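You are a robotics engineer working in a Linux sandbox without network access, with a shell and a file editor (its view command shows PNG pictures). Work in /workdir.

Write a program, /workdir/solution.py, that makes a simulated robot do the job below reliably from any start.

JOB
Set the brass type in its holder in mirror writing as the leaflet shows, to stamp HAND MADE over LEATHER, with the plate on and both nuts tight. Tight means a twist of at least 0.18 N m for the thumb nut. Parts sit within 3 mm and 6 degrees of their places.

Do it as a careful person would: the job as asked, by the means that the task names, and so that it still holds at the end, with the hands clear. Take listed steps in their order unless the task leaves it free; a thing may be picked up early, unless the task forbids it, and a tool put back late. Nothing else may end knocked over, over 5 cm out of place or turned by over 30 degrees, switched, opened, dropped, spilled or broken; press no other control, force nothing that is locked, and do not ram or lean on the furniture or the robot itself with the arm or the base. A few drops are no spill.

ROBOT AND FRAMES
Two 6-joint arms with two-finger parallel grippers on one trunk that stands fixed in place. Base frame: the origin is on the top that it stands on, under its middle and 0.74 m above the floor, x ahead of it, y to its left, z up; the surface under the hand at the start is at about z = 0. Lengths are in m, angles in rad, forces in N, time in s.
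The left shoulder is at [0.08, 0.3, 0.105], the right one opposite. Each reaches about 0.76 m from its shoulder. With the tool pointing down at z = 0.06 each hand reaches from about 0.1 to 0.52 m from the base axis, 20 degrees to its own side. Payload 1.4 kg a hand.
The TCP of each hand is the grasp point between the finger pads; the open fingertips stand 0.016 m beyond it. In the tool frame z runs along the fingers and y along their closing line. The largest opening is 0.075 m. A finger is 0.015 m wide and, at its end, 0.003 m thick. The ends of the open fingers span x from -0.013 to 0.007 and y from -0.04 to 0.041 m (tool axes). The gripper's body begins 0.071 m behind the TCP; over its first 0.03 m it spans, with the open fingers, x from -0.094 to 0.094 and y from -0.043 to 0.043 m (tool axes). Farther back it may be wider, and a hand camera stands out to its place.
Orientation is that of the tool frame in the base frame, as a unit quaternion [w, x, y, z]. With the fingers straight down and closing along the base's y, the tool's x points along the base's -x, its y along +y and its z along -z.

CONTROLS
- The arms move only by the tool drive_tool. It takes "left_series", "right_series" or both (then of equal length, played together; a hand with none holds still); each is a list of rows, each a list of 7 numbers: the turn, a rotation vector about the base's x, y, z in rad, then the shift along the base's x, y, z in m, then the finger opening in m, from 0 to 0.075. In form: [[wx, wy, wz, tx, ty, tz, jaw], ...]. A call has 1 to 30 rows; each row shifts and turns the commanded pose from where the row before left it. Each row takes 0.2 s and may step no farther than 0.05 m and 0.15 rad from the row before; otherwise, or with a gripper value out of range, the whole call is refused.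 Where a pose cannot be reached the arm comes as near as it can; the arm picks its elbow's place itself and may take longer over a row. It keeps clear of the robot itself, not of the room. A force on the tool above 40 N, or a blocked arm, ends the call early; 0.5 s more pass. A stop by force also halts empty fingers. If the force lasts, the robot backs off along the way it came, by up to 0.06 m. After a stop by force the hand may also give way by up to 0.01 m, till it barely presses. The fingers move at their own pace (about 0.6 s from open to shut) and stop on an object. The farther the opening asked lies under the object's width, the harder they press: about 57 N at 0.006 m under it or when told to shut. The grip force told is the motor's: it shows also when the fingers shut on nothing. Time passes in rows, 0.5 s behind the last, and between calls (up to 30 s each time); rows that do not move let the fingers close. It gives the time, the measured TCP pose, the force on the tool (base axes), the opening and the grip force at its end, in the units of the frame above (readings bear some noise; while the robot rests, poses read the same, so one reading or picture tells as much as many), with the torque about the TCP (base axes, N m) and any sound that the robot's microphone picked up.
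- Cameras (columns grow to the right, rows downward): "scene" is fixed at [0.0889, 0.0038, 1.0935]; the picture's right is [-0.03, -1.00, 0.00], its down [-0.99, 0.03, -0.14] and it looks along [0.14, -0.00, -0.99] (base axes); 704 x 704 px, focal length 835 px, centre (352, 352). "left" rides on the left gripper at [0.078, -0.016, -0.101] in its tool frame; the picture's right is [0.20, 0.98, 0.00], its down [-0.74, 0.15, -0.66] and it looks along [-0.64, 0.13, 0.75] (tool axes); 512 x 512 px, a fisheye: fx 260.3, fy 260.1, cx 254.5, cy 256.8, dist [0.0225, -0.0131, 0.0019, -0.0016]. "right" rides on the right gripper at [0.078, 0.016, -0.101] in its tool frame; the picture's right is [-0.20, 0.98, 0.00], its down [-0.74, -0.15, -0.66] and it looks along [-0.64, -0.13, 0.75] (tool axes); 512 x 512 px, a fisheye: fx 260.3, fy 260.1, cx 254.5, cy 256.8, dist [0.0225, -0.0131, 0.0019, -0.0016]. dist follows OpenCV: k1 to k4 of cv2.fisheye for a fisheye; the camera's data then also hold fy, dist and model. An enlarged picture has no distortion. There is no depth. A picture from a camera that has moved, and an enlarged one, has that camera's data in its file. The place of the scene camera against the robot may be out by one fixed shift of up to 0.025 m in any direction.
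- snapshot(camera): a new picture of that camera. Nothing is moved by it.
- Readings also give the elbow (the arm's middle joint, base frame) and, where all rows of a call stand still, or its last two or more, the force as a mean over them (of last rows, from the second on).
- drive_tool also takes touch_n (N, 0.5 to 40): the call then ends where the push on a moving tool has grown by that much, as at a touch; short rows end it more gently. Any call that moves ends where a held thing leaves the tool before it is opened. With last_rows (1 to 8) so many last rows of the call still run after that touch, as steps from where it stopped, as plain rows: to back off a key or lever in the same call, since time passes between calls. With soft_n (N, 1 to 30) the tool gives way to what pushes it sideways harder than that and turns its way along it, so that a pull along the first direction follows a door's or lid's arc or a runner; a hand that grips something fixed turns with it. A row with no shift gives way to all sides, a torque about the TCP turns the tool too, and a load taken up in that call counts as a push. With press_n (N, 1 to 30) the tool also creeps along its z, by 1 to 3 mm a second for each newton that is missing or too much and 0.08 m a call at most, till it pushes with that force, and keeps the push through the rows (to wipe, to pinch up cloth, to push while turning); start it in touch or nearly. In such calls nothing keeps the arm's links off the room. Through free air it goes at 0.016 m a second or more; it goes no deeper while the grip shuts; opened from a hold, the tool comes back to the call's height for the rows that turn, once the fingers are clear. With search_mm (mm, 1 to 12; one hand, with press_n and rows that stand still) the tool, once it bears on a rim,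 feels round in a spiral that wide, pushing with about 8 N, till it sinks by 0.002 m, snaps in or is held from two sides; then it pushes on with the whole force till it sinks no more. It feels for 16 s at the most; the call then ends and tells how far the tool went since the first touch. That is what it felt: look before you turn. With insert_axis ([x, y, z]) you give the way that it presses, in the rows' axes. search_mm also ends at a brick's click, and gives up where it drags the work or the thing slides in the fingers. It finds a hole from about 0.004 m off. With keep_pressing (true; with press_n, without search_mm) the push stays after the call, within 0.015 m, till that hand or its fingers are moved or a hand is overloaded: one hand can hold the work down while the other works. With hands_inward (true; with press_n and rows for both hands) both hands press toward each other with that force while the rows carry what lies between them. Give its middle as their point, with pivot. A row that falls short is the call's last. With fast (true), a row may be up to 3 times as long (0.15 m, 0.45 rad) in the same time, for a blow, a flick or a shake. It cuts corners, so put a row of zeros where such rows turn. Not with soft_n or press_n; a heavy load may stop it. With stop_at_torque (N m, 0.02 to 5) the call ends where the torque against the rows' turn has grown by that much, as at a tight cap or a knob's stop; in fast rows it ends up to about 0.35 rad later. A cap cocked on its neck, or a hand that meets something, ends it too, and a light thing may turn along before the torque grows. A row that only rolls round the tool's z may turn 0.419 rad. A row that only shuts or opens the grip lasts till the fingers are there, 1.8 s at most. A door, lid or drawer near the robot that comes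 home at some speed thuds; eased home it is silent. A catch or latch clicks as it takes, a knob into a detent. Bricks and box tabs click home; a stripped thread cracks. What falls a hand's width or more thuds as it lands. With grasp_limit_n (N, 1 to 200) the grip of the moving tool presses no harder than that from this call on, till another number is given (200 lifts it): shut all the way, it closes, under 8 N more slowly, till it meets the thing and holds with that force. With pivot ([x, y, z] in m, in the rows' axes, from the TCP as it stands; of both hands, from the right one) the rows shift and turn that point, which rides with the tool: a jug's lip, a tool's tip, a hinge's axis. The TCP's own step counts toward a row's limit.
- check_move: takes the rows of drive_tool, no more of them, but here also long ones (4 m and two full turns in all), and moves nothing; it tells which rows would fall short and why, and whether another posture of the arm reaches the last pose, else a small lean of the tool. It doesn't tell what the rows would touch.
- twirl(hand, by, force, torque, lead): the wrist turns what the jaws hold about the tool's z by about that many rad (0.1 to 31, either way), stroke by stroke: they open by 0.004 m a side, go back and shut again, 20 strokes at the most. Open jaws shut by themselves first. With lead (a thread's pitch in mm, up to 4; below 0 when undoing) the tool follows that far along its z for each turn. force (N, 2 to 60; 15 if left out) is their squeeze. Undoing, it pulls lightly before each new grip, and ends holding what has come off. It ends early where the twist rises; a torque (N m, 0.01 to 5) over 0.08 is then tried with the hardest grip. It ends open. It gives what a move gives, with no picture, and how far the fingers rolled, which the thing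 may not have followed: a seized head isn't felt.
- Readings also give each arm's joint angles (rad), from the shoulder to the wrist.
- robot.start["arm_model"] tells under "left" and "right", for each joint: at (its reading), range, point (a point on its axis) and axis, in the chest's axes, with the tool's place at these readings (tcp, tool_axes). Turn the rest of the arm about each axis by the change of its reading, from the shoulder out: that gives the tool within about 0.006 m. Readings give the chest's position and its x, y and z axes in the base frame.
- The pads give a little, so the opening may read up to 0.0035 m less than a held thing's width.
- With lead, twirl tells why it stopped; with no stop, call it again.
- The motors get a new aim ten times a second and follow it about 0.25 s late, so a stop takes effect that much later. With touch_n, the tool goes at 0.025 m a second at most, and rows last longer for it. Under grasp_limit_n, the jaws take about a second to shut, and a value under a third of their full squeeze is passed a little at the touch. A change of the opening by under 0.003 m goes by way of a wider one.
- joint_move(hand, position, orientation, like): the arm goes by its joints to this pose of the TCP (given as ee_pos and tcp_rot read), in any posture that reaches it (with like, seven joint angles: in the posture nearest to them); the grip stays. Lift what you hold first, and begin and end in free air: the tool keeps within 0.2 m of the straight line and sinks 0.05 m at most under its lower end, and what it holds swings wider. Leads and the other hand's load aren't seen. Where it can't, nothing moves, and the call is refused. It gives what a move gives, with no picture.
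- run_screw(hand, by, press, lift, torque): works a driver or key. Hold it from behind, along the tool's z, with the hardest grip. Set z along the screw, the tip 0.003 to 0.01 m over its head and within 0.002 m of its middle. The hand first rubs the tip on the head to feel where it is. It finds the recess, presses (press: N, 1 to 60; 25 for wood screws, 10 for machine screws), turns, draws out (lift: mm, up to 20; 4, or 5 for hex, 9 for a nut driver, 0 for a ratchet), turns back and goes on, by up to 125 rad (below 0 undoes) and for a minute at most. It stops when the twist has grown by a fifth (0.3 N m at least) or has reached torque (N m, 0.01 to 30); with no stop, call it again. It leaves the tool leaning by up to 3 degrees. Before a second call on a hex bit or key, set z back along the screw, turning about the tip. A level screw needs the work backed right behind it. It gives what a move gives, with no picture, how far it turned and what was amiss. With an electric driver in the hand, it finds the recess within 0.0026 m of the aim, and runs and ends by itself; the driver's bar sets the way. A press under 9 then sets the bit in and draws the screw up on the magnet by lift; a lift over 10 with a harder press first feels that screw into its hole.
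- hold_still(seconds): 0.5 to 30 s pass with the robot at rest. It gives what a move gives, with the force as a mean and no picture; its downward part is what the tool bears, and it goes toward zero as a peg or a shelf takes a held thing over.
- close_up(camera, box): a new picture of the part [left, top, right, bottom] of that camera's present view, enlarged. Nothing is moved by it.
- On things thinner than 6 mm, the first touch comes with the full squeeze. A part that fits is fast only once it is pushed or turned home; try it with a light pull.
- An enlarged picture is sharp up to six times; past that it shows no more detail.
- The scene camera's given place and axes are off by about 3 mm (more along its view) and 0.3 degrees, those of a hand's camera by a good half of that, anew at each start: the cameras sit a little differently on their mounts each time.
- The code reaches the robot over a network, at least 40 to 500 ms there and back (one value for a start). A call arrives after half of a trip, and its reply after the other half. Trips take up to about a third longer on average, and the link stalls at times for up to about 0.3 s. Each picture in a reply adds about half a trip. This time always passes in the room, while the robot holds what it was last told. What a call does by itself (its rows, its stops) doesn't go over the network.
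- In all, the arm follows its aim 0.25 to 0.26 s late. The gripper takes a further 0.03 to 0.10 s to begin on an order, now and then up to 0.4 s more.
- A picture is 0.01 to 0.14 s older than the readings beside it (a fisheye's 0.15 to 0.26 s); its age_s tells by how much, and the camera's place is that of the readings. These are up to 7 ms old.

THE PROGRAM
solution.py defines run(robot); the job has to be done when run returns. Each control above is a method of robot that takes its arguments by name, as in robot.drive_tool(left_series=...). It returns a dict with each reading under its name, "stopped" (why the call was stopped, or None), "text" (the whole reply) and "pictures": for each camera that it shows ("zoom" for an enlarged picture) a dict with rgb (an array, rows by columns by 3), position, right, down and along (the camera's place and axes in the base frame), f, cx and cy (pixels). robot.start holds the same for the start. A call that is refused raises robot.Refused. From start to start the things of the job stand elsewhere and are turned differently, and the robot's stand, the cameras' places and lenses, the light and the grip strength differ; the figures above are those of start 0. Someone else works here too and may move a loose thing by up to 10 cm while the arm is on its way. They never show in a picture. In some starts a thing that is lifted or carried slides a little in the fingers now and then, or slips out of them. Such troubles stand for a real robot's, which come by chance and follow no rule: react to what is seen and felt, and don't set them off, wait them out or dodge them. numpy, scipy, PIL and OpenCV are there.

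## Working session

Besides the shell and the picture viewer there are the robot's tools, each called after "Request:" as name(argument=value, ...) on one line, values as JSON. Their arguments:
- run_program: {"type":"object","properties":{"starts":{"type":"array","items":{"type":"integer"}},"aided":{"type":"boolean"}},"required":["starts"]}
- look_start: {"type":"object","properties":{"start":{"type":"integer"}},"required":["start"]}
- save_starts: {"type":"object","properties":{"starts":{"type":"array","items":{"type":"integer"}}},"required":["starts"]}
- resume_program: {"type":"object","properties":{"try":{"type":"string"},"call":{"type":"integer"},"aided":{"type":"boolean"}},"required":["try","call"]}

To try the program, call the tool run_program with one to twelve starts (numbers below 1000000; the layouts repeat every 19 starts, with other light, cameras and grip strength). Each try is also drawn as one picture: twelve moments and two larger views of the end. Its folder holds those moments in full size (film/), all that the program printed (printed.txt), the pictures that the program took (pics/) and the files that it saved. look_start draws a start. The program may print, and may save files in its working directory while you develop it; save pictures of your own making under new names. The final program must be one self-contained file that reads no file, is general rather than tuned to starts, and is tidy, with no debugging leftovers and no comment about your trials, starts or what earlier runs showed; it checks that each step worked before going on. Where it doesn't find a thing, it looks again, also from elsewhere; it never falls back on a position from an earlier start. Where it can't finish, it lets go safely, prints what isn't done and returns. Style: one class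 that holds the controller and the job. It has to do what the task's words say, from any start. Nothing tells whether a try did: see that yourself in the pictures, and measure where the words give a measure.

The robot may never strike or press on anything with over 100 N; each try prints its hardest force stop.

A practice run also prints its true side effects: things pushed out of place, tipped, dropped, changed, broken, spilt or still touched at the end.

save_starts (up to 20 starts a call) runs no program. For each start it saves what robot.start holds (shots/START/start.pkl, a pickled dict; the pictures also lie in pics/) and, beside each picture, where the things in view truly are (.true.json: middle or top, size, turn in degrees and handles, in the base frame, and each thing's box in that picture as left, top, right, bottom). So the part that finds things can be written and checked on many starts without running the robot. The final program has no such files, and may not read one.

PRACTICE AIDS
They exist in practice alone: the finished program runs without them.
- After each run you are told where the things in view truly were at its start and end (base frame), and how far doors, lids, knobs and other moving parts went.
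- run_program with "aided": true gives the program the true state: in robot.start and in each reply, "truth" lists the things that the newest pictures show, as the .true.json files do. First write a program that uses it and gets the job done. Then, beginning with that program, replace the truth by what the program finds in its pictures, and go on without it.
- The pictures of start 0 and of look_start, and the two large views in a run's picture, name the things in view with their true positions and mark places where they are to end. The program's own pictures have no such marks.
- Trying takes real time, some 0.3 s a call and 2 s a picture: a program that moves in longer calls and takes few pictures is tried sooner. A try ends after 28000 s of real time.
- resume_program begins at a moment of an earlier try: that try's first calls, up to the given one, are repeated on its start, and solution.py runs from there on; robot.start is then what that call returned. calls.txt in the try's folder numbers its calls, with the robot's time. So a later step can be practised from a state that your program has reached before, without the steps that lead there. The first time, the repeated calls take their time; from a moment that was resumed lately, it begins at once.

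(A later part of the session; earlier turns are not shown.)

```bash
cd /workdir && cat src/i_plan.py src/j_job.py
```

```text
    # ------------------------------------------------------------ planning

    def seats(self, part):
        """The free seats on the holder that the part may take, as (place, pose)."""
        if part.kind is PLATE_KIND:
            return [(None, PLATE_SEAT), (None, PLATE_SEAT @ HALF_TURN)]
        if part.kind is NUT_KIND:
            return [(stud, seat @ pose(R)) for stud, seat in NUT_SEATS.items() if stud not in self.nuts_on
                    for R in headings(np.eye(3), 360, 30)]
        turns = [np.eye(4)] + [HALF_TURN] * (part.letter in SAME_HALF_TURNED)
        free = [pocket for pocket, letter in POCKETS.items() if pocket not in self.filled and part.letter in (letter, None)]
        return [(pocket, PIECE_SEATS[pocket] @ T) for pocket in free[:3] for T in turns]

    def stages(self, part):
        """The ways of putting the part down, at the freest spot of each zone of the table."""
        kind = part.kind
        local = box_corners(np.arange(-0.32, 0.321, 0.01), np.arange(-0.23, 0.1, 0.01), (0,))
        cells = apply(self.slab, local)
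        cells[:, 2] = floor_under(self.slab, cells)
        things = [s for s in self.solids(part) if distance([s], apply(self.slab, (0, 0, -0.006))) > 0]
        room = stacked(things + placed(self.slab, BARS))
        free = np.minimum(gaps(room, cells + 0.011 * UP), abs(beyond(self.slab, SLAB_HALF, cells)) + 0.012)
        worth = np.minimum(free, 0.06) - 0.05 * np.linalg.norm(cells - self.holder[:3, 3], axis=1)
        worth += self.unrest * 0.02 * self.random.random(len(cells))
        zones = (local[:, 0] + 0.325) // 0.13 * 2 + (local[:, 1] > -SLAB_HALF[1])
        best = [np.argmax(np.where(zones == zone, worth, -1)) for zone in np.unique(zones)]
        radius = np.linalg.norm(kind.corners[:, :2], axis=1).max()
        return [Record(pose=resting(kind.corners, R, cells[k], cells[k, 2]), rest=rest, floor=cells[k, 2],
                       cost=0.5 * np.linalg.norm(cells[k] - part.pose[:3, 3]) + 0.01 / min(free[k], 0.06))
                for k in best if free[k] > radius + 0.02
                for rest, base in enumerate(kind.rests[:3]) for R in headings(base, 360, 30)]

    def strain(self, arm, T, opening, room):
        """How near to its limits and to obstacles the arm comes on its way down to T; infinite if too near."""
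        low = readings_for(arm, T)
        if leeway(low) < 0.07 or leeway(high := readings_for(arm, shift(z=HOVER) @ T)) < 0.07:
            return np.inf
        gap = np.inf
        for q in (low, 0.7 * low + 0.3 * high, high):
            if (gap := min(gap, self.clearance(arm, q, opening, room))) < 0.0005:
                return np.inf
        return 0.04 / min(leeway(low), leeway(high)) + 0.0006 / gap + self.unrest * self.random.random()

    def best_target(self, task, arm, grip, moves):
        """The cheapest place for a part in this grip: its seat, or a stage from which fewer moves seat it."""
        best, kind = Record(cost=np.inf), task.part.kind
        if moves == 1:
            for place, seat in self.seats(task.part):
                R = seat[:3, :3] @ grip.pose[:3, :3]
                if abs(R[2, 1]) < 0.2 and kind.leans[0] < math.atan2(-R[2, 0], -R[2, 2]) < kind.leans[1]:
                    T = self.holder @ shift(z=kind.release) @ seat @ grip.pose
                    cost = max(self.strain(arm, T, grip.width + more, task.room) for more in (-0.002, 0.008))
                    best = Record(cost=cost, place=place, seat=seat) if cost < best.cost else best
            return best
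        for stage in task.stages:
            known = task.costs.get(key := (id(stage), moves - 1), moves - 2)
            if stage.rest and moves == 2 or 1 + stage.cost + known >= best.cost:
                continue
            for T in settings_down(kind, stage, grip.pose):
                cost = 1 + stage.cost + 2 * angle(T[:3, 2], stage.pose[:3, 2]) ** 2
                if cost + known < best.cost:
                    cost += self.strain(arm, T @ grip.pose, grip.width + GAP, task.room)
                if cost + known < best.cost:
                    if key not in task.costs:
                        task.costs[key] = known = self.best_grip(task, stage.pose, kind.grips[stage.rest], moves - 1).cost
                    best = Record(cost=cost + known, stage=stage, pose=T, seat=None) if cost + known < best.cost else best
        return best

    def best_grip(self, task, T, grips, moves, from_here=False):
        """The cheapest grip on the part at the pose T from which that many moves seat it."""
        best = Record(cost=np.inf)
        for grip, arm in itertools.product(sorted(grips, key=lambda grip: grip.cost), self.arms):
            key, cost = (id(grip.plain), arm.name, moves), grip.cost
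            if cost + task.costs.get(key, moves - 1) >= best.cost:
                continue
            if from_here:
                cost += 0.4 * arm.parked + 0.06 * abs(readings_for(arm, T @ grip.approach) - arm.q).sum()
            cost += self.strain(arm, T @ grip.approach, grip.opening, task.room)
            if cost + moves - 1 < best.cost:
                if key not in task.costs:
                    task.costs[key] = self.best_target(task, arm, grip.plain, moves).cost
                if cost + task.costs[key] < best.cost:
                    best = Record(cost=cost + task.costs[key], part=task.part, arm=arm, grip=grip, moves=moves)
        return best

    def task_for(self, part, moves):
        return Record(part=part, room=self.obstacles(without=part), costs={}, stages=self.stages(part) if moves > 1 else [])

    def plan(self, parts):
        """The part that takes the fewest moves, with the arm and the grip for the first of them; or None."""
        for cramped, moves in itertools.product((False, True), (1, 2, 3, 4)):
            best = Record(cost=np.inf)
            for part in sorted(parts, key=lambda part: min(apart(part.pose, true_tool(arm, arm.q)) + arm.parked
                                                           for arm in self.arms)):
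                grips = grips_on(part.kind, part.pose[:3, :3])
                grips = cramped_grips(grips, part.pose[2, :3]) if cramped else grips
                best = min(best, self.best_grip(self.task_for(part, moves), part.pose, grips, moves, True),
                           key=lambda plan: plan.cost)
                if moves > 1 and best.cost < np.inf:
                    break
            if best.cost < np.inf:
                return best
        return None

    def target_for(self, arm, first=1):
        """Where the held part goes next."""
        held = arm.held
        grip = Record(pose=inv(held.pose), width=held.width)
        for moves in range(first, 5):
            best = self.best_target(self.task_for(held.part, moves), arm, grip, moves)
            if best.cost < np.inf:
                return best
        return None

    def stroke_round(self, stud):
        """The arm that can turn farthest round a stud, and its tool's poses on the holder for one such stroke."""
        room, strokes = self.obstacles(), []
        poses = [NUT_SEATS[stud] @ pose(rz(-a)) @ NUT_GRIP for a in np.arange(0, 4 * np.pi, 0.135)]
        for arm in self.arms:
            runs = itertools.groupby(poses, lambda T: self.strain(arm, self.holder @ T, NUT_OPENING, room) < np.inf)
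            strokes += [(arm, list(run)[1:-1]) for free, run in runs if free]
        arm, stroke = max(strokes, key=lambda s: len(s[1]) * (1.3 - 0.3 * s[0].parked), default=(None, []))
        note("stroke", arm and arm.name, len(stroke))
        if len(stroke) < 7:
            raise Trouble("a nut is out of reach")
        return arm, stroke

    # ------------------------------------------------------------ handling

    def take(self, plan):
        """Picks the planned part up; gives the arm, or None if a closer look tells against it."""
        part = plan.part
        for _ in range(4):
            arm = plan.arm
            self.park(but=arm)
            note("take", part.letter or part.kind.name, arm.name, "moves", plan.moves, "cost %.2f" % plan.cost, part.pose[:3, 3].round(3), "tool", tool_note(part.pose @ plan.grip.approach))
            self.hover(arm, part.pose @ plan.grip.approach, plan.grip.opening)
            self.relocate(arm, part)
            if not self.seats(part) or (plan := self.plan([part])) is None:
                return None
            T = part.pose @ plan.grip.approach
            way = twist_of(inv(true_tool(arm, arm.q)) @ shift(z=LOOKOUT) @ T)
            if plan.arm is arm and np.linalg.norm(way[:3]) < 0.02 and np.linalg.norm(way[3:]) < 0.3:
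                break
        else:
            raise Trouble(f"no grip on a {part.kind.name} is settled on")
        arm.aim, arm.jaw = arm.q, plan.grip.opening
        self.come_down(arm, T)
        off = self.home_in(arm, T)
        note("down off", (twist_of(inv(T) @ true_tool(arm, arm.q)) * MMDEG).round(1))
        if np.linalg.norm(off[:3]) > 0.0045:
            raise Trouble(f"the fingers did not get round a {part.kind.name}")
        self.grip(arm, 0.0)
        note("width %.1f of %.1f" % (arm.width * 1000, plan.grip.width * 1000))
        if not -0.005 < arm.width - plan.grip.width < 0.0045:
            self.grip(arm, plan.grip.opening)
            raise Trouble(f"the grip missed a {part.kind.name}")
        arm.held = Record(part=part, pose=twist(off * (1, 0, 1, 0, 1, 0)) @ inv(plan.grip.pose), width=plan.grip.width,
                          share=0.0, fix=np.eye(4), taken_at=T)
        self.lift(arm, HOVER)
        self.inspect(arm)
        return arm

    def let_go(self, arm, opening):
        """Opens the fingers by that much and lifts the hand clear."""
        opening, arm.held = min(arm.held.width + opening, WIDE_OPEN), None
        self.grip(arm, opening)
        self.lift(arm, LOOKOUT + 0.005)

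    def put_down(self, arm, target):
        """Stands the held part on the table and finds it again there."""
        part, T = arm.held.part, target.pose @ inv(arm.held.pose)
        note("stage", target.stage.rest, target.pose[:3, 3].round(3), "tip %.0f" % np.degrees(angle(target.pose[:3, 2], target.stage.pose[:3, 2])), tool_note(T))
        self.hover(arm, T)
        self.inspect(arm)
        T = target.pose @ inv(arm.held.pose)
        self.come_down(arm, T, 0.004)
        if apart(true_tool(arm, arm.q), T) > 0.009:
            raise Trouble("something is in the way where a part was to stand")
        self.move(arm, shift(z=-0.002) @ T, step=0.003)
        note("set down at", (twist_of(inv(T) @ true_tool(arm, arm.q)) * MMDEG).round(1))
        part.pose, part.askew = target.stage.pose, False
        self.let_go(arm, GAP)
        self.relocate(arm, part)

    @staticmethod
    def fix_distance(arm, high):
        """Corrects the held part's distance from the camera, as it seems that much higher than what it stands on."""
        if abs(high) < 0.004:
            tool, eye = true_tool(arm, arm.q), changed(arm.lens, pose=true_camera(arm, arm.q))
            T = tool @ arm.held.fix @ arm.held.pose
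            arm.held.fix = inv(tool) @ pose(T[:3, :3], along_ray(eye, T[:3, 3], T[2, 3] - high)) @ inv(arm.held.pose)

    def ease_in(self, arm, seat):
        """Dips one corner of the held piece into its pocket, slides it up to the walls there and rights it."""
        room, grip = self.obstacles(arm), arm.held.pose

        def readings(T):
            return readings_for(arm, self.holder @ T @ inv(grip))

        def freedom(corner):
            q = readings(eased(seat, corner, 0, 0, 0.007, 1))
            return min(self.clearance(arm, q, arm.width, room), 0.04 * leeway(q))

        corners = sorted(itertools.product((1, -1), repeat=2), key=freedom, reverse=True)
        corners = [corner for corner in corners if freedom(corner) > -0.001] or corners[:1]
        self.hover(arm, self.holder @ seat @ inv(grip))
        for attempt in range(5):
            self.sight(arm, seat)
            arm.aim, grip = arm.q, arm.held.fix @ arm.held.pose
            self.come_down(arm, self.holder @ seat @ inv(grip), POCKET_DEPTH + 0.004)
            over = inv(self.holder @ seat) @ true_tool(arm, arm.q) @ grip
            note("over", (twist_of(over) * MMDEG).round(1), corners[attempt % len(corners)], "%.4f" % freedom(corners[attempt % len(corners)]))
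            if over[2, 3] < POCKET_DEPTH + 0.0075:
                arm.aim = (arm.aim + arm.q) / 2
                self.follow(arm, [readings(eased(seat, corners[attempt % len(corners)], *step)) for step in EASING])
                T = true_tool(arm, arm.q) @ grip
                over = inv(self.holder @ seat) @ T
                note("eased", (twist_of(over) * MMDEG).round(1))
                if over[2, 3] < PIECE_KIND.inside and abs(over[:2, 3]).max() < 0.0035:
                    return
                shot("blocked", self.look(arm, T[:3, 3] + box_corners(*[(-0.025, 0.025)] * 3)), [(shape_of(arm.held.part), T), (self.dressed_holder(), self.holder)])
                self.fix_distance(arm, over[2, 3] - POCKET_DEPTH + 0.0005)
            self.lift(arm, LOOKOUT - (inv(self.holder @ seat) @ true_tool(arm, arm.aim) @ grip)[2, 3], 0.008)
        raise Trouble("a piece does not go into its pocket")

    def lower_on(self, arm, seat):
        """Lowers the held plate or nut over the studs, steering by the hand's camera."""
        kind = arm.held.part.kind
        feet = kind.corners[kind.corners[:, 2] < kind.corners[:, 2].min() + 1e-4]

        def seated():
            return self.holder @ seat @ inv(arm.held.fix @ arm.held.pose)

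        self.hover(arm, seated())
        self.sight(arm, seat)
        arm.aim, pushes = arm.q, 0
        for attempt in range(14):
            aside = np.r_[np.zeros((2, 2)), ring(0.0012, 6)[[0, 3, 1, 4, 2, 5]]][pushes % 8]
            self.come_down(arm, self.holder @ shift(*aside) @ inv(self.holder) @ seated(), kind.entry + 0.003)
            over = self.sight(arm, seat)
            miss = abs(apply(seat @ over, feet) - apply(seat, feet) - (*aside, 0))[:, :2].max()
            note("over", (twist_of(over) * MMDEG).round(2), "miss %.2f" % (miss * 1000))
            arm.aim = (arm.aim + arm.q) / 2
            if miss > 0.001 + 0.0001 * attempt:
                continue
            self.move(arm, shift(*self.holder[:3, 2] * (kind.release - over[2, 3])) @ true_tool(arm, arm.aim), step=0.003)
            over, pushes = self.sight(arm, seat), pushes + 1
            note("pushed", (twist_of(over) * MMDEG).round(2))
            if over[2, 3] < kind.inside and abs(over[:2, 3]).max() < 0.002:
                return
            if kind is NUT_KIND:
                self.fix_distance(arm, over[2, 3] - kind.entry)
        raise Trouble(f"a {kind.name} does not go on")

    def set_piece(self, arm, target):
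        part = arm.held.part
        self.ease_in(arm, target.seat)
        self.forget(part)
        self.filled.add(target.place)
        self.let_go(arm, 0.008)
        self.check_pockets(arm, [target.place])

    def proofread(self):
        """Looks over all the type in the holder, a third at a time."""
        for x in (-0.057, 0, 0.057):
            middle = apply(self.holder, (x, 0, 0.01))
            arm, options = self.nearest_viewpoints(middle)
            if not options:
                continue
            self.park(but=arm)
            self.travel(arm, options[len(options) // 3], WIDE_OPEN)
            self.check_pockets(arm, [pocket for pocket in POCKETS if abs(pocket[0] - x) < 0.02])

    def set_plate(self, arm, target):
        self.lower_on(arm, target.seat)
        self.plate.pose, self.plate.on_bars = self.holder @ target.seat, False
        self.let_go(arm, 0.012)
        self.check_plate(arm)

    def set_nut(self, arm, target):
        part = arm.held.part
        self.lower_on(arm, target.seat)
        self.forget(part)
        self.nuts_on[target.place] = False
        self.let_go(arm, GAP)

    def spin(self, arm, path):
        """Turns the nut through one stroke with a light grip and goes back; tells whether it ran free."""
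        self.grip(arm, 0.0, force=12)
        if arm.width < 2 * NUT_RADIUS - 0.005:
            raise Trouble("the grip missed the nut on its stud")
        free = self.follow(arm, path[1:], stop_at_torque=0.12)
        k = np.argmin(np.linalg.norm(path - arm.q, axis=1))
        note("stroke", free, k, len(path), "%.1f" % (arm.width * 1000), (twist_of(inv(true_tool(arm, path[k])) @ true_tool(arm, arm.q)) * MMDEG).round(1), arm.torque)
        self.grip(arm, NUT_OPENING)
        self.follow(arm, path[k::-1])
        return free

    def firm_up(self, arm, path):
        """Turns the nut on in small steps with the full grip; tells whether the wrist has felt it tight."""
        self.grip(arm, 0.0)
        twists, tight = [], False
        for q in np.linspace(path[:-1], path[1:], 4, endpoint=False, axis=1).reshape(-1, 6)[1:32]:
            if not self.follow(arm, [q]):
                break
            twists.append(arm.torque @ self.holder[:3, 2])
            if tight := len(twists) > 1 and np.mean(twists[-2:]) > FIRM or sum(t > ENOUGH for t in twists) > 5:
                break
        note("firm", tight, np.round(twists, 2))
        self.follow(arm, [arm.q])
        self.grip(arm, NUT_OPENING)
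        return tight

    def tighten(self, stud):
        """Runs the nut down its stud till it is snug on the plate, and then makes it tight."""
        arm, stroke = self.stroke_round(stud)
        self.park(but=arm)
        self.hover(arm, self.holder @ stroke[0], NUT_OPENING)
        snug = tight = False
        for _ in range(10):
            down = self.nut_height(arm, stud) < 0.0025
            if tight and down:
                self.nuts_on[stud] = True
                return
            path, arm.aim = np.array([readings_for(arm, self.holder @ T) for T in stroke]), arm.q
            self.come_down(arm, self.holder @ stroke[0])
            self.home_in(arm, self.holder @ stroke[0])
            if snug and down:
                snug, tight = False, self.firm_up(arm, path)
            else:
                if snug:        # it binds high on the stud: back it off, so that the thread takes anew
                    self.follow(arm, path[1:])
                    self.spin(arm, path[::-1])
                    self.follow(arm, path[-2::-1])
                snug, tight = not all(self.spin(arm, path) for _ in range(3)), False
            self.lift(arm, LOOKOUT)
        raise Trouble("a nut does not become tight")

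    # ------------------------------------------------------------ the job

    def wanted(self):
        """The parts that may be handled next: the type first, then the plate, then the nuts."""
        if len(self.filled) < len(POCKETS):
            pieces = [part for part in self.parts if part.kind is PIECE_KIND and self.seats(part)]
            read = [part for part in pieces if part.letter]
            return read if len(read) >= len(POCKETS) - len(self.filled) else pieces
        if not self.plate_on:
            return [self.plate] if self.plate else []
        return [part for part in self.parts if part.kind is NUT_KIND]

    def undone(self):
        """What is still to do, in words."""
        empty = [letter for pocket, letter in POCKETS.items() if pocket not in self.filled]
        loose = len(STUDS) - sum(self.nuts_on.values())
        return [f"set the type {' '.join(empty)}"] * bool(empty) + ["put the plate on"] * (not self.plate_on) \
            + [f"tighten {loose} of the nuts"] * bool(loose)

    def step(self):
        """Tightens a nut, or moves one part: into its seat, or to where it can be gripped for that."""
        if loose := [stud for stud, tight in self.nuts_on.items() if not tight]:
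            return self.tighten(loose[0])
        parts = self.wanted()
        if any(part.kind is PLATE_KIND and part.on_bars for part in parts):
            self.proofread()
        if (plan := self.plan([part for part in parts if part.askew]) or self.plan(parts)) is None:
            raise Trouble("no part that is needed is found within reach")
        if (arm := self.take(plan)) is None:
            return
        part = arm.held.part
        unread = part.kind is PIECE_KIND and part.letter is None
        if (target := self.target_for(arm, 1 + unread)) is None:
            raise Trouble(f"there is no place for a {part.kind.name} as it is held")
        if target.seat is None:
            self.put_down(arm, target)
        else:
            note("seat", target.place, tool_note(self.holder @ target.seat @ inv(arm.held.pose)))
            {"piece": self.set_piece, "plate": self.set_plate, "nut": self.set_nut}[part.kind.name](arm, target)

    def recover(self):
        """Brings the hands up after a step has failed, and puts what they hold back where it was taken."""
        for arm in self.arms:
            arm.aim = arm.q
            if not arm.parked and true_tool(arm, arm.q)[2, 3] < 0.085:
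                if not arm.held and arm.jaw == 0 and arm.width > 0.004:
                    self.grip(arm, arm.width + GAP)
                self.move(arm, shift(z=0.035) @ true_tool(arm, arm.q))
            if arm.held:
                self.hover(arm, arm.held.taken_at)
                self.come_down(arm, arm.held.taken_at, 0.002)
                self.let_go(arm, GAP)

    def attempt(self, *actions):
        """Does the actions in turn; tells whether all have worked."""
        try:
            for action in actions:
                action()
        except (Trouble, self.robot.Refused) as trouble:
            note("TROUBLE", trouble)
            self.last_trouble = str(trouble)
            return False
        return True

    def run(self):
        self.attempt(self.swing_aside)
        in_order, furthest, idle = False, 0, 0
        while self.undone() and idle < PATIENCE:
            in_order = self.attempt(self.step) if in_order else self.attempt(self.recover, self.survey)
            progress = len(self.filled) + self.plate_on + sum(1 + tight for tight in self.nuts_on.values())
            furthest, idle = max(furthest, progress), 0 if progress > furthest else idle + 1
            self.unrest = 0.08 * max(0, idle - 2)
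        if not self.attempt(self.recover, self.park):
            self.attempt(self.recover, self.park)
        print(f"Not done: {'; '.join(self.undone())} ({self.last_trouble})." if self.undone()
              else "The type is set, the plate is on and both nuts are tight.")


def run(robot):
    TypeSetter(robot).run()
```

```bash
cd /workdir && cat src/c_vision.py src/d_arm.py
```

```text
# ---------------------------------------------------------------- fitting models to pictures

def view_of(picture):
    """A picture with its camera; the camera's pose is the one that was read until it is corrected."""
    u, _, vt = np.linalg.svd(np.c_[picture["right"], picture["down"], picture["along"]])
    rgb, read = np.asarray(picture["rgb"]), pose(u @ vt, picture["position"])
    return Record(rgb=rgb, smooth=cv2.GaussianBlur(rgb.astype(np.float32), (0, 0), 0.7), size=np.array(rgb.shape[1::-1]),
                  read=read, pose=read, blockers=[], decoys=[], dist=picture.get("dist"),
                  focal=np.array([picture["f"], picture.get("fy", picture["f"])]),
                  centre=np.array([picture["cx"], picture["cy"]]) - 0.5)


def pixels(view, points):
    points = (points - view.pose[:3, 3]) @ view.pose[:3, :3]
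    xy, z = points[..., :2], points[..., 2:]
    if view.dist is None:
        return view.centre + view.focal * xy / np.maximum(z, 1e-3)
    r = np.linalg.norm(xy, axis=-1, keepdims=True) + 1e-12
    t = np.arctan2(r, z)
    return view.centre + view.focal * xy / r * t * np.polyval([*view.dist[::-1], 1], np.minimum(t, 1.3) ** 2)


def in_view(view, uv, border=4):
    return ((uv > border) & (uv < view.size - border)).all(-1)


def in_sight(view, points, border=4):
    return in_view(view, pixels(view, points), border) & ~hidden(view.blockers, points, view.pose[:3, 3])


def covered(view, solids, points):
    """Which points are in line with one of the solids, before or behind it."""
    return hidden(solids, 2 * points - view.pose[:3, 3], view.pose[:3, 3])


def pixel_size(view, point):
    """The width of a pixel at this point, in metres."""
    return (point - view.pose[:3, 3]) @ view.pose[:3, 2] / view.focal[0]


def along_ray(view, point, z):
    """Where the ray through the point has the height z."""
    eye = view.pose[:3, 3]
    return eye + (point - eye) * (z - eye[2]) / (point[2] - eye[2])


def in_frame(view, T):
    """The view with the world moved by T."""
    return changed(view, pose=T @ view.pose, blockers=placed(T, view.blockers))


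def sample(image, uv):
    uv = uv.astype(np.float32)
    return cv2.remap(image, uv[..., 0], uv[..., 1], cv2.INTER_LINEAR, borderMode=cv2.BORDER_REPLICATE)


def flatten(view, plane, low, high, cell, masks=()):
    """The picture laid out on a plane's x (columns) and y (rows), and which cells it shows past these solids."""
    x, y = np.meshgrid(np.arange(low[0], high[0], cell), np.arange(low[1], high[1], cell))
    points = apply(plane, np.dstack([x, y, 0 * x]))
    uv, masked = pixels(view, points), hidden(masks, points.reshape(-1, 3), view.pose[:3, 3]).reshape(x.shape)
    blur = 0.4 * cell / max(pixel_size(view, apply(plane, [x.mean(), y.mean(), 0])), cell / 20)
    image = cv2.GaussianBlur(view.smooth, (0, 0), blur) if blur > 0.6 else view.smooth
    return sample(image, uv), in_view(view, uv, 1) & ~masked


def seen_edges(view, shape, T):
    """The model's edge points in sight, their directions, and how exactly each can be placed."""
    eye, bulge = apply(inv(T), view.pose[:3, 3]), shape.bulge
    across = unit(np.cross(shape.along, eye - shape.points))
    outward = (across * unit(bulge)).sum(1, keepdims=True)
    outline = abs(outward) > 0.7
    exact = (abs(outward[:, 0]) > 0.9) | ~bulge.any(1)      # beside a face seen edge-on, metal mirrors what is behind
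    radius = np.linalg.norm(bulge, axis=1, keepdims=True)
    points = shape.points + outline * (radius * np.sign(outward) * across - bulge) + shape.aside * across
    seen = ~hidden(shape.cores, points, eye) & (abs((unit(eye - points) * shape.along).sum(1)) < 0.97)
    seen &= ~shape.drawn | (unit(eye - points)[:, 2] > 0.2)
    for k, shaft in enumerate(shape.shafts):
        sunk = shape.shaft_of == k
        p = points[sunk]
        seen[sunk] = distance([shaft], p + (eye - p) * p[:, 2:] / (p[:, 2:] - eye[2])) < -0.0003
    seen[seen] = in_sight(view, apply(T, points[seen]))
    return points[seen], shape.along[seen], np.where(exact[seen], 1.0, 0.1)


def edge_maps(image, shown):
    """For eight directions, how clearly an edge runs that way at each cell (0 to 1)."""
    root = np.sqrt(image + 10)
    gx, gy = (cv2.Sobel(root, cv2.CV_32F, *d) / 4 for d in ((1, 0), (0, 1)))
    xx, xy, yy = (gx * gx).sum(2), (gx * gy).sum(2), (gy * gy).sum(2)
    shown = cv2.erode(shown.astype(np.uint8), np.ones((3, 3)))
    maps = []
    for a in np.arange(8) * np.pi / 8:
        lead = np.maximum(math.cos(2 * a) * (yy - xx) - 2 * math.sin(2 * a) * xy, 0)
        maps.append(cv2.GaussianBlur(shown * (lead / (xx + yy + 0.12)) ** 2, (0, 0), 0.8))
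    return np.array(maps, np.float32)


def search(view, shape, poses, reach, cell, keep=4, most=120, alone=0.0, masks=()):
    """Slides each pose by up to reach, level with the first; gives the best few as (score, pose).

    With alone, a place scores by how much better it fits than those that far from it.
    """
    level, eye = shift(z=poses[0][2, 3]), view.pose[:3, 3]

    def drop(p):
        return (p + (eye - p) * (p[:, 2:] - level[2, 3]) / np.minimum(p[:, 2:] - eye[2], -0.01))[:, :2]

    drawn = []
    for T in poses:
        points, along, _ = seen_edges(view, shape, T)
        if len(points) >= 12:
            pick = np.linspace(0, len(points) - 1, min(most, len(points))).astype(int)
            p = drop(apply(T, points[pick]))
            d = drop(apply(T, points[pick] + 1e-4 * along[pick])) - p
            drawn.append((T, p, np.round(np.arctan2(d[:, 1], d[:, 0]) * 8 / np.pi).astype(int) % 8))
    if not drawn:
        return []
    n = int(reach / cell)
    spots = np.vstack([p for _, p, _ in drawn])
    low, high = spots.min(0) - n * cell, spots.max(0) + (n + 2) * cell
    if (high - low).max() > 1500 * cell:
        return []
    maps, found = edge_maps(*flatten(view, level, low, high, cell, masks)), []
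    for T, p, directions in drawn:
        scores = np.zeros((2 * n + 1, 2 * n + 1), np.float32)
        for direction, (i, j) in zip(directions, np.round((p - low) / cell).astype(int)):
            scores += maps[direction, j - n:j + n + 1, i - n:i + n + 1]
        stretch = (eye[2] - T[2, 3]) / (eye[2] - level[2, 3]) * cell
        if alone:
            m = round(alone / cell)
            wide = np.pad(cv2.dilate(scores, np.ones((3, 3))), m, "edge")
            scores -= np.max([wide[j:j + 2 * n + 1, i:i + 2 * n + 1]
                              for i, j in np.round(ring(m, 24, (m, m))).astype(int)], axis=0)
        _, score, _, (i, j) = cv2.minMaxLoc(scores)
        found.append((score / len(p), shift((i - n) * stretch, (j - n) * stretch) @ T))
    best, some = [], shape.points[::9]
    for score, T in sorted(found, key=lambda f: -f[0]):
        if len(best) < keep and all(abs(apply(T, some) - apply(B, some)).max() > 5 * cell for _, B in best):
            best.append((score, T))
    return best


def measure_edges(view, T, points, along, exact, width):
    """For each point: how far off the nearest edge lies (m), how clear and exact it is, and how a twist moves it."""
    if not len(points):
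        return np.zeros(0), np.zeros(0), np.zeros(0), np.zeros((0, 6))
    uv = pixels(view, apply(T, points))
    slope = np.stack([pixels(view, apply(T, points + 1e-6 * e)) - uv for e in np.eye(3)], 2) * 1e6
    tangent = unit(np.einsum("nij,nj->ni", slope, along))
    normal = tangent[:, ::-1] * [-1, 1]
    pull = np.einsum("ni,nij->nj", normal, slope)
    size = pixel_size(view, apply(T, points.mean(0)))
    sigma = max(width / size, 1.0)
    step = max(0.5, sigma / 5)
    s = np.arange(-14, 15) * step
    line = uv[:, None] + s[:, None] * normal[:, None]
    profile = sum(sample(view.smooth, line + k * step * tangent[:, None]) for k in (-3, -1, 1, 3)) / 4
    rise = np.linalg.norm(profile[:, 2:] - profile[:, :-2], axis=2)
    strength = rise[:, 1:-1] / np.sqrt(profile[:, 2:-2].max(2) + 10)
    peak = (rise[:, 1:-1] >= rise[:, :-2]) & (rise[:, 1:-1] > rise[:, 2:])
    clear = peak * strength ** 2 / (strength ** 2 + 0.5 ** 2)
    k, n = (clear * np.exp(-0.5 * (s[2:-2] / sigma) ** 2)).argmax(1), np.arange(len(uv))
    a, b, c = rise[n, k], rise[n, k + 1], rise[n, k + 2]
    offset = s[k + 2] + step * np.clip(0.5 * (a - c) / np.minimum(a - 2 * b + c, -1e-6), -1, 1)
    return offset * size, clear[n, k], exact, np.c_[pull, np.cross(points, pull)] * size


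def refine(views, shape, T, prior, width, expected=None):
    """Draws the model on to the edges in the views, from up to about width away.

    prior is the covariance of the pose round expected. Gives the pose, its covariance
    and the share of the model's edges that were found.
    """
    expected = T if expected is None else expected
    fine = max(0.00018, min(pixel_size(v, T[:3, 3]) for v in views))
    widths, stiffness = np.geomspace(max(width, fine), fine, 5), np.linalg.inv(prior)
    for w in [widths[0], *widths, fine]:
        offset, clear, exact, J = map(np.concatenate,
                                      zip(*(measure_edges(v, T, *seen_edges(v, shape, T), w) for v in views)))
        if len(offset) < 12:
            return Record(pose=T, cov=prior, share=0.0, count=0)
        x, away = np.zeros(6), twist_of(inv(T) @ expected)
        for _ in range(4):
            trust = clear * (exact if w < 0.0005 else 1) / (1 + ((offset - J @ x) / (0.7 * w)) ** 2) ** 2 / w ** 2
            information = J.T @ (J * trust[:, None]) + stiffness
            x = np.linalg.solve(information, J.T @ (trust * offset) + stiffness @ away)
        T = T @ twist(x)
    found = (abs(offset - J @ x) < 1.2 * fine + 0.0003 * (1 - exact)) * np.minimum(clear / 0.3, 1)
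    return Record(pose=T, cov=np.linalg.inv(information), share=float(found.mean()), count=len(offset))


def best_of(fits):
    return max(fits, key=lambda fit: fit.share, default=Record(share=0.0))


def upright_spread(T, metres, degrees):
    """A covariance given along the world's axes, for a part with the pose T."""
    A = adjoint(pose(T[:3, :3].T))
    return A @ spread(metres, degrees) @ A.T


def sighted_spread(view, T, across, along, degrees):
    """A covariance given across and along the line of sight, for a part with the pose T."""
    A = adjoint(pose(T[:3, :3].T @ swing(UP, unit(view.pose[:3, 3] - T[:3, 3]))))
    return A @ spread((across, across, along), degrees) @ A.T
# ---------------------------------------------------------------- the arms
# Joint angles are zero with the upper arm upright, the forearm level and the fingers down.

SIDE = {"left": 1, "right": -1}
LINKS = np.array([(0.06, 0.3, 0.064), (0.02, 0, 0.041), (0, 0, 0.264), (0.245, 0, 0.06), (0, 0, -0.074), (0, 0, 0)])
JOINT_TURNS = (rz, ry, ry, ry, rx, rz)
WRIST_TO_TCP = np.array([-0.0441, 0, -0.1663])
LOWEST = np.array([-2.58, -1.536, -1.536, -3.107, -1.536, -2.059])
HIGHEST = np.array([2.58, 2.059, 1.483, -0.035, 1.536, 2.059])
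# How far the true arm may be from its readings: joint zeros, sag, its base, its camera's mount.
JOINT_ERROR, SAG, BASE_ERROR, MOUNT_ERROR = slice(0, 6), slice(6, 9), slice(9, 15), slice(15, 21)
ERROR_SPREAD = np.r_[[0.035] * 6, [0.02] * 3, [0.018] * 3, [0.02] * 3, [0.0015] * 3, [0.004] * 3]


def joint_frames(side, q):
    """The places of the six joints, and the tool's pose."""
    R, p, places = np.eye(3), np.zeros(3), []
    for link, joint_turn, a in zip(LINKS * [1, side, 1], JOINT_TURNS, q):
        p = p + R @ link
        R = R @ joint_turn(a)
        places.append(p)
    return np.array(places), pose(R @ DOWN, p + R @ WRIST_TO_TCP)


def joint_angles(side, T):
    """The joint angles for a pose of the tool; beyond its reach, those of the stretched arm."""
    M = T[:3, :3] @ DOWN
    x, y, z = T[:3, 3] - M @ WRIST_TO_TCP - (0.06, 0.3 * side, 0.105)
    heading = math.atan2(y, x)
    N = rz(-heading) @ M
    pitch = math.atan2(N[0, 2], N[2, 2])
    r, z = math.hypot(x, y) - 0.02 + 0.074 * math.sin(pitch), z + 0.074 * math.cos(pitch)
    upper, fore = 0.264, math.hypot(0.245, 0.06)
    bend = math.acos(min(1, max(-1, (r * r + z * z - upper ** 2 - fore ** 2) / (2 * upper * fore))))
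    shoulder = math.atan2(r, z) - math.atan2(fore * math.sin(bend), upper + fore * math.cos(bend))
    elbow = bend - math.atan2(0.245, 0.06)
    return np.array([heading, shoulder, elbow, pitch - shoulder - elbow, math.asin(-N[1, 2]),
                     math.atan2(N[1, 0], N[1, 1])])


def joint_error(q, error):
    """How far the joints truly are from their readings q."""
    pitch = q[1] + q[2] + q[3]
    hand = -0.15 * math.sin(pitch)
    forearm = 0.245 * math.cos(q[1] + q[2]) + 0.06 * math.sin(q[1] + q[2]) + hand
    levers = np.array([0.264 * math.sin(q[1]) + forearm - 0.35, forearm - 0.2, hand])
    return error[JOINT_ERROR] + np.r_[0, error[SAG] * levers, 0, 0]


def true_tool(arm, q, error=None):
    error = arm.error if error is None else error
    return twist(error[BASE_ERROR]) @ joint_frames(arm.side, q + joint_error(q, error))[1]


def true_camera(arm, q, error=None):
    error = arm.error if error is None else error
    return true_tool(arm, q, error) @ arm.mount @ twist(error[MOUNT_ERROR])


def readings_for(arm, T):
    """The joint readings at which the tool truly has the pose T."""
    q = joint_angles(arm.side, arm.from_world @ T)
    return q - joint_error(q, arm.error)


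def leeway(q):
    """How far the arm is from its nearest limit, in rad."""
    return min((q - LOWEST).min(), (HIGHEST - q).min(), q[2] + 1.0)


def slopes(function, x):
    """A function's value and its derivatives."""
    value = function(x)
    return value, np.transpose([function(x + 1e-6 * e) - value for e in np.eye(len(x))]) * 1e6


def sighting_error(arm, q, mark, seen, x):
    """The twist between a landmark as seen and as the arm's and the landmark's errors x have it."""
    return twist_of(inv(seen) @ inv(true_camera(arm, q, x[:-6])) @ mark.pose @ twist(x[-6:]))


def solve_arm(arm, marks, sightings):
    """Sets the arm's errors from sightings of landmarks; tells which of the sightings agree with them."""
    n = len(ERROR_SPREAD)
    prior = block_diag(np.diag(ERROR_SPREAD ** -2.0), *[np.linalg.inv(m.cov) for m in marks])
    x = np.r_[arm.error, np.zeros(6 * len(marks))]
    for tolerance in (1e6, 1e4, 300, 60, 20, 20):
        information, pull, agree = prior.copy(), -prior @ x, []
        for q, k, fit in sightings:
            slots = np.r_[:n, n + 6 * k:n + 6 * k + 6]
            error, J = slopes(lambda y: sighting_error(arm, q, marks[k], fit.pose, y), x[slots])
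            A = adjoint(inv(fit.pose) @ inv(arm.mount))
            weight = np.linalg.inv(16 * fit.cov + A @ spread(0.0005, 0.15) @ A.T)
            agree.append(error @ weight @ error < 40)
            weight /= 1 + error @ weight @ error / tolerance
            information[np.ix_(slots, slots)] += J.T @ weight @ J
            pull[slots] -= J.T @ weight @ error
        x += np.linalg.solve(information, pull)
    arm.error, arm.from_world = x[:n], inv(twist(x[BASE_ERROR]))
    return agree
```

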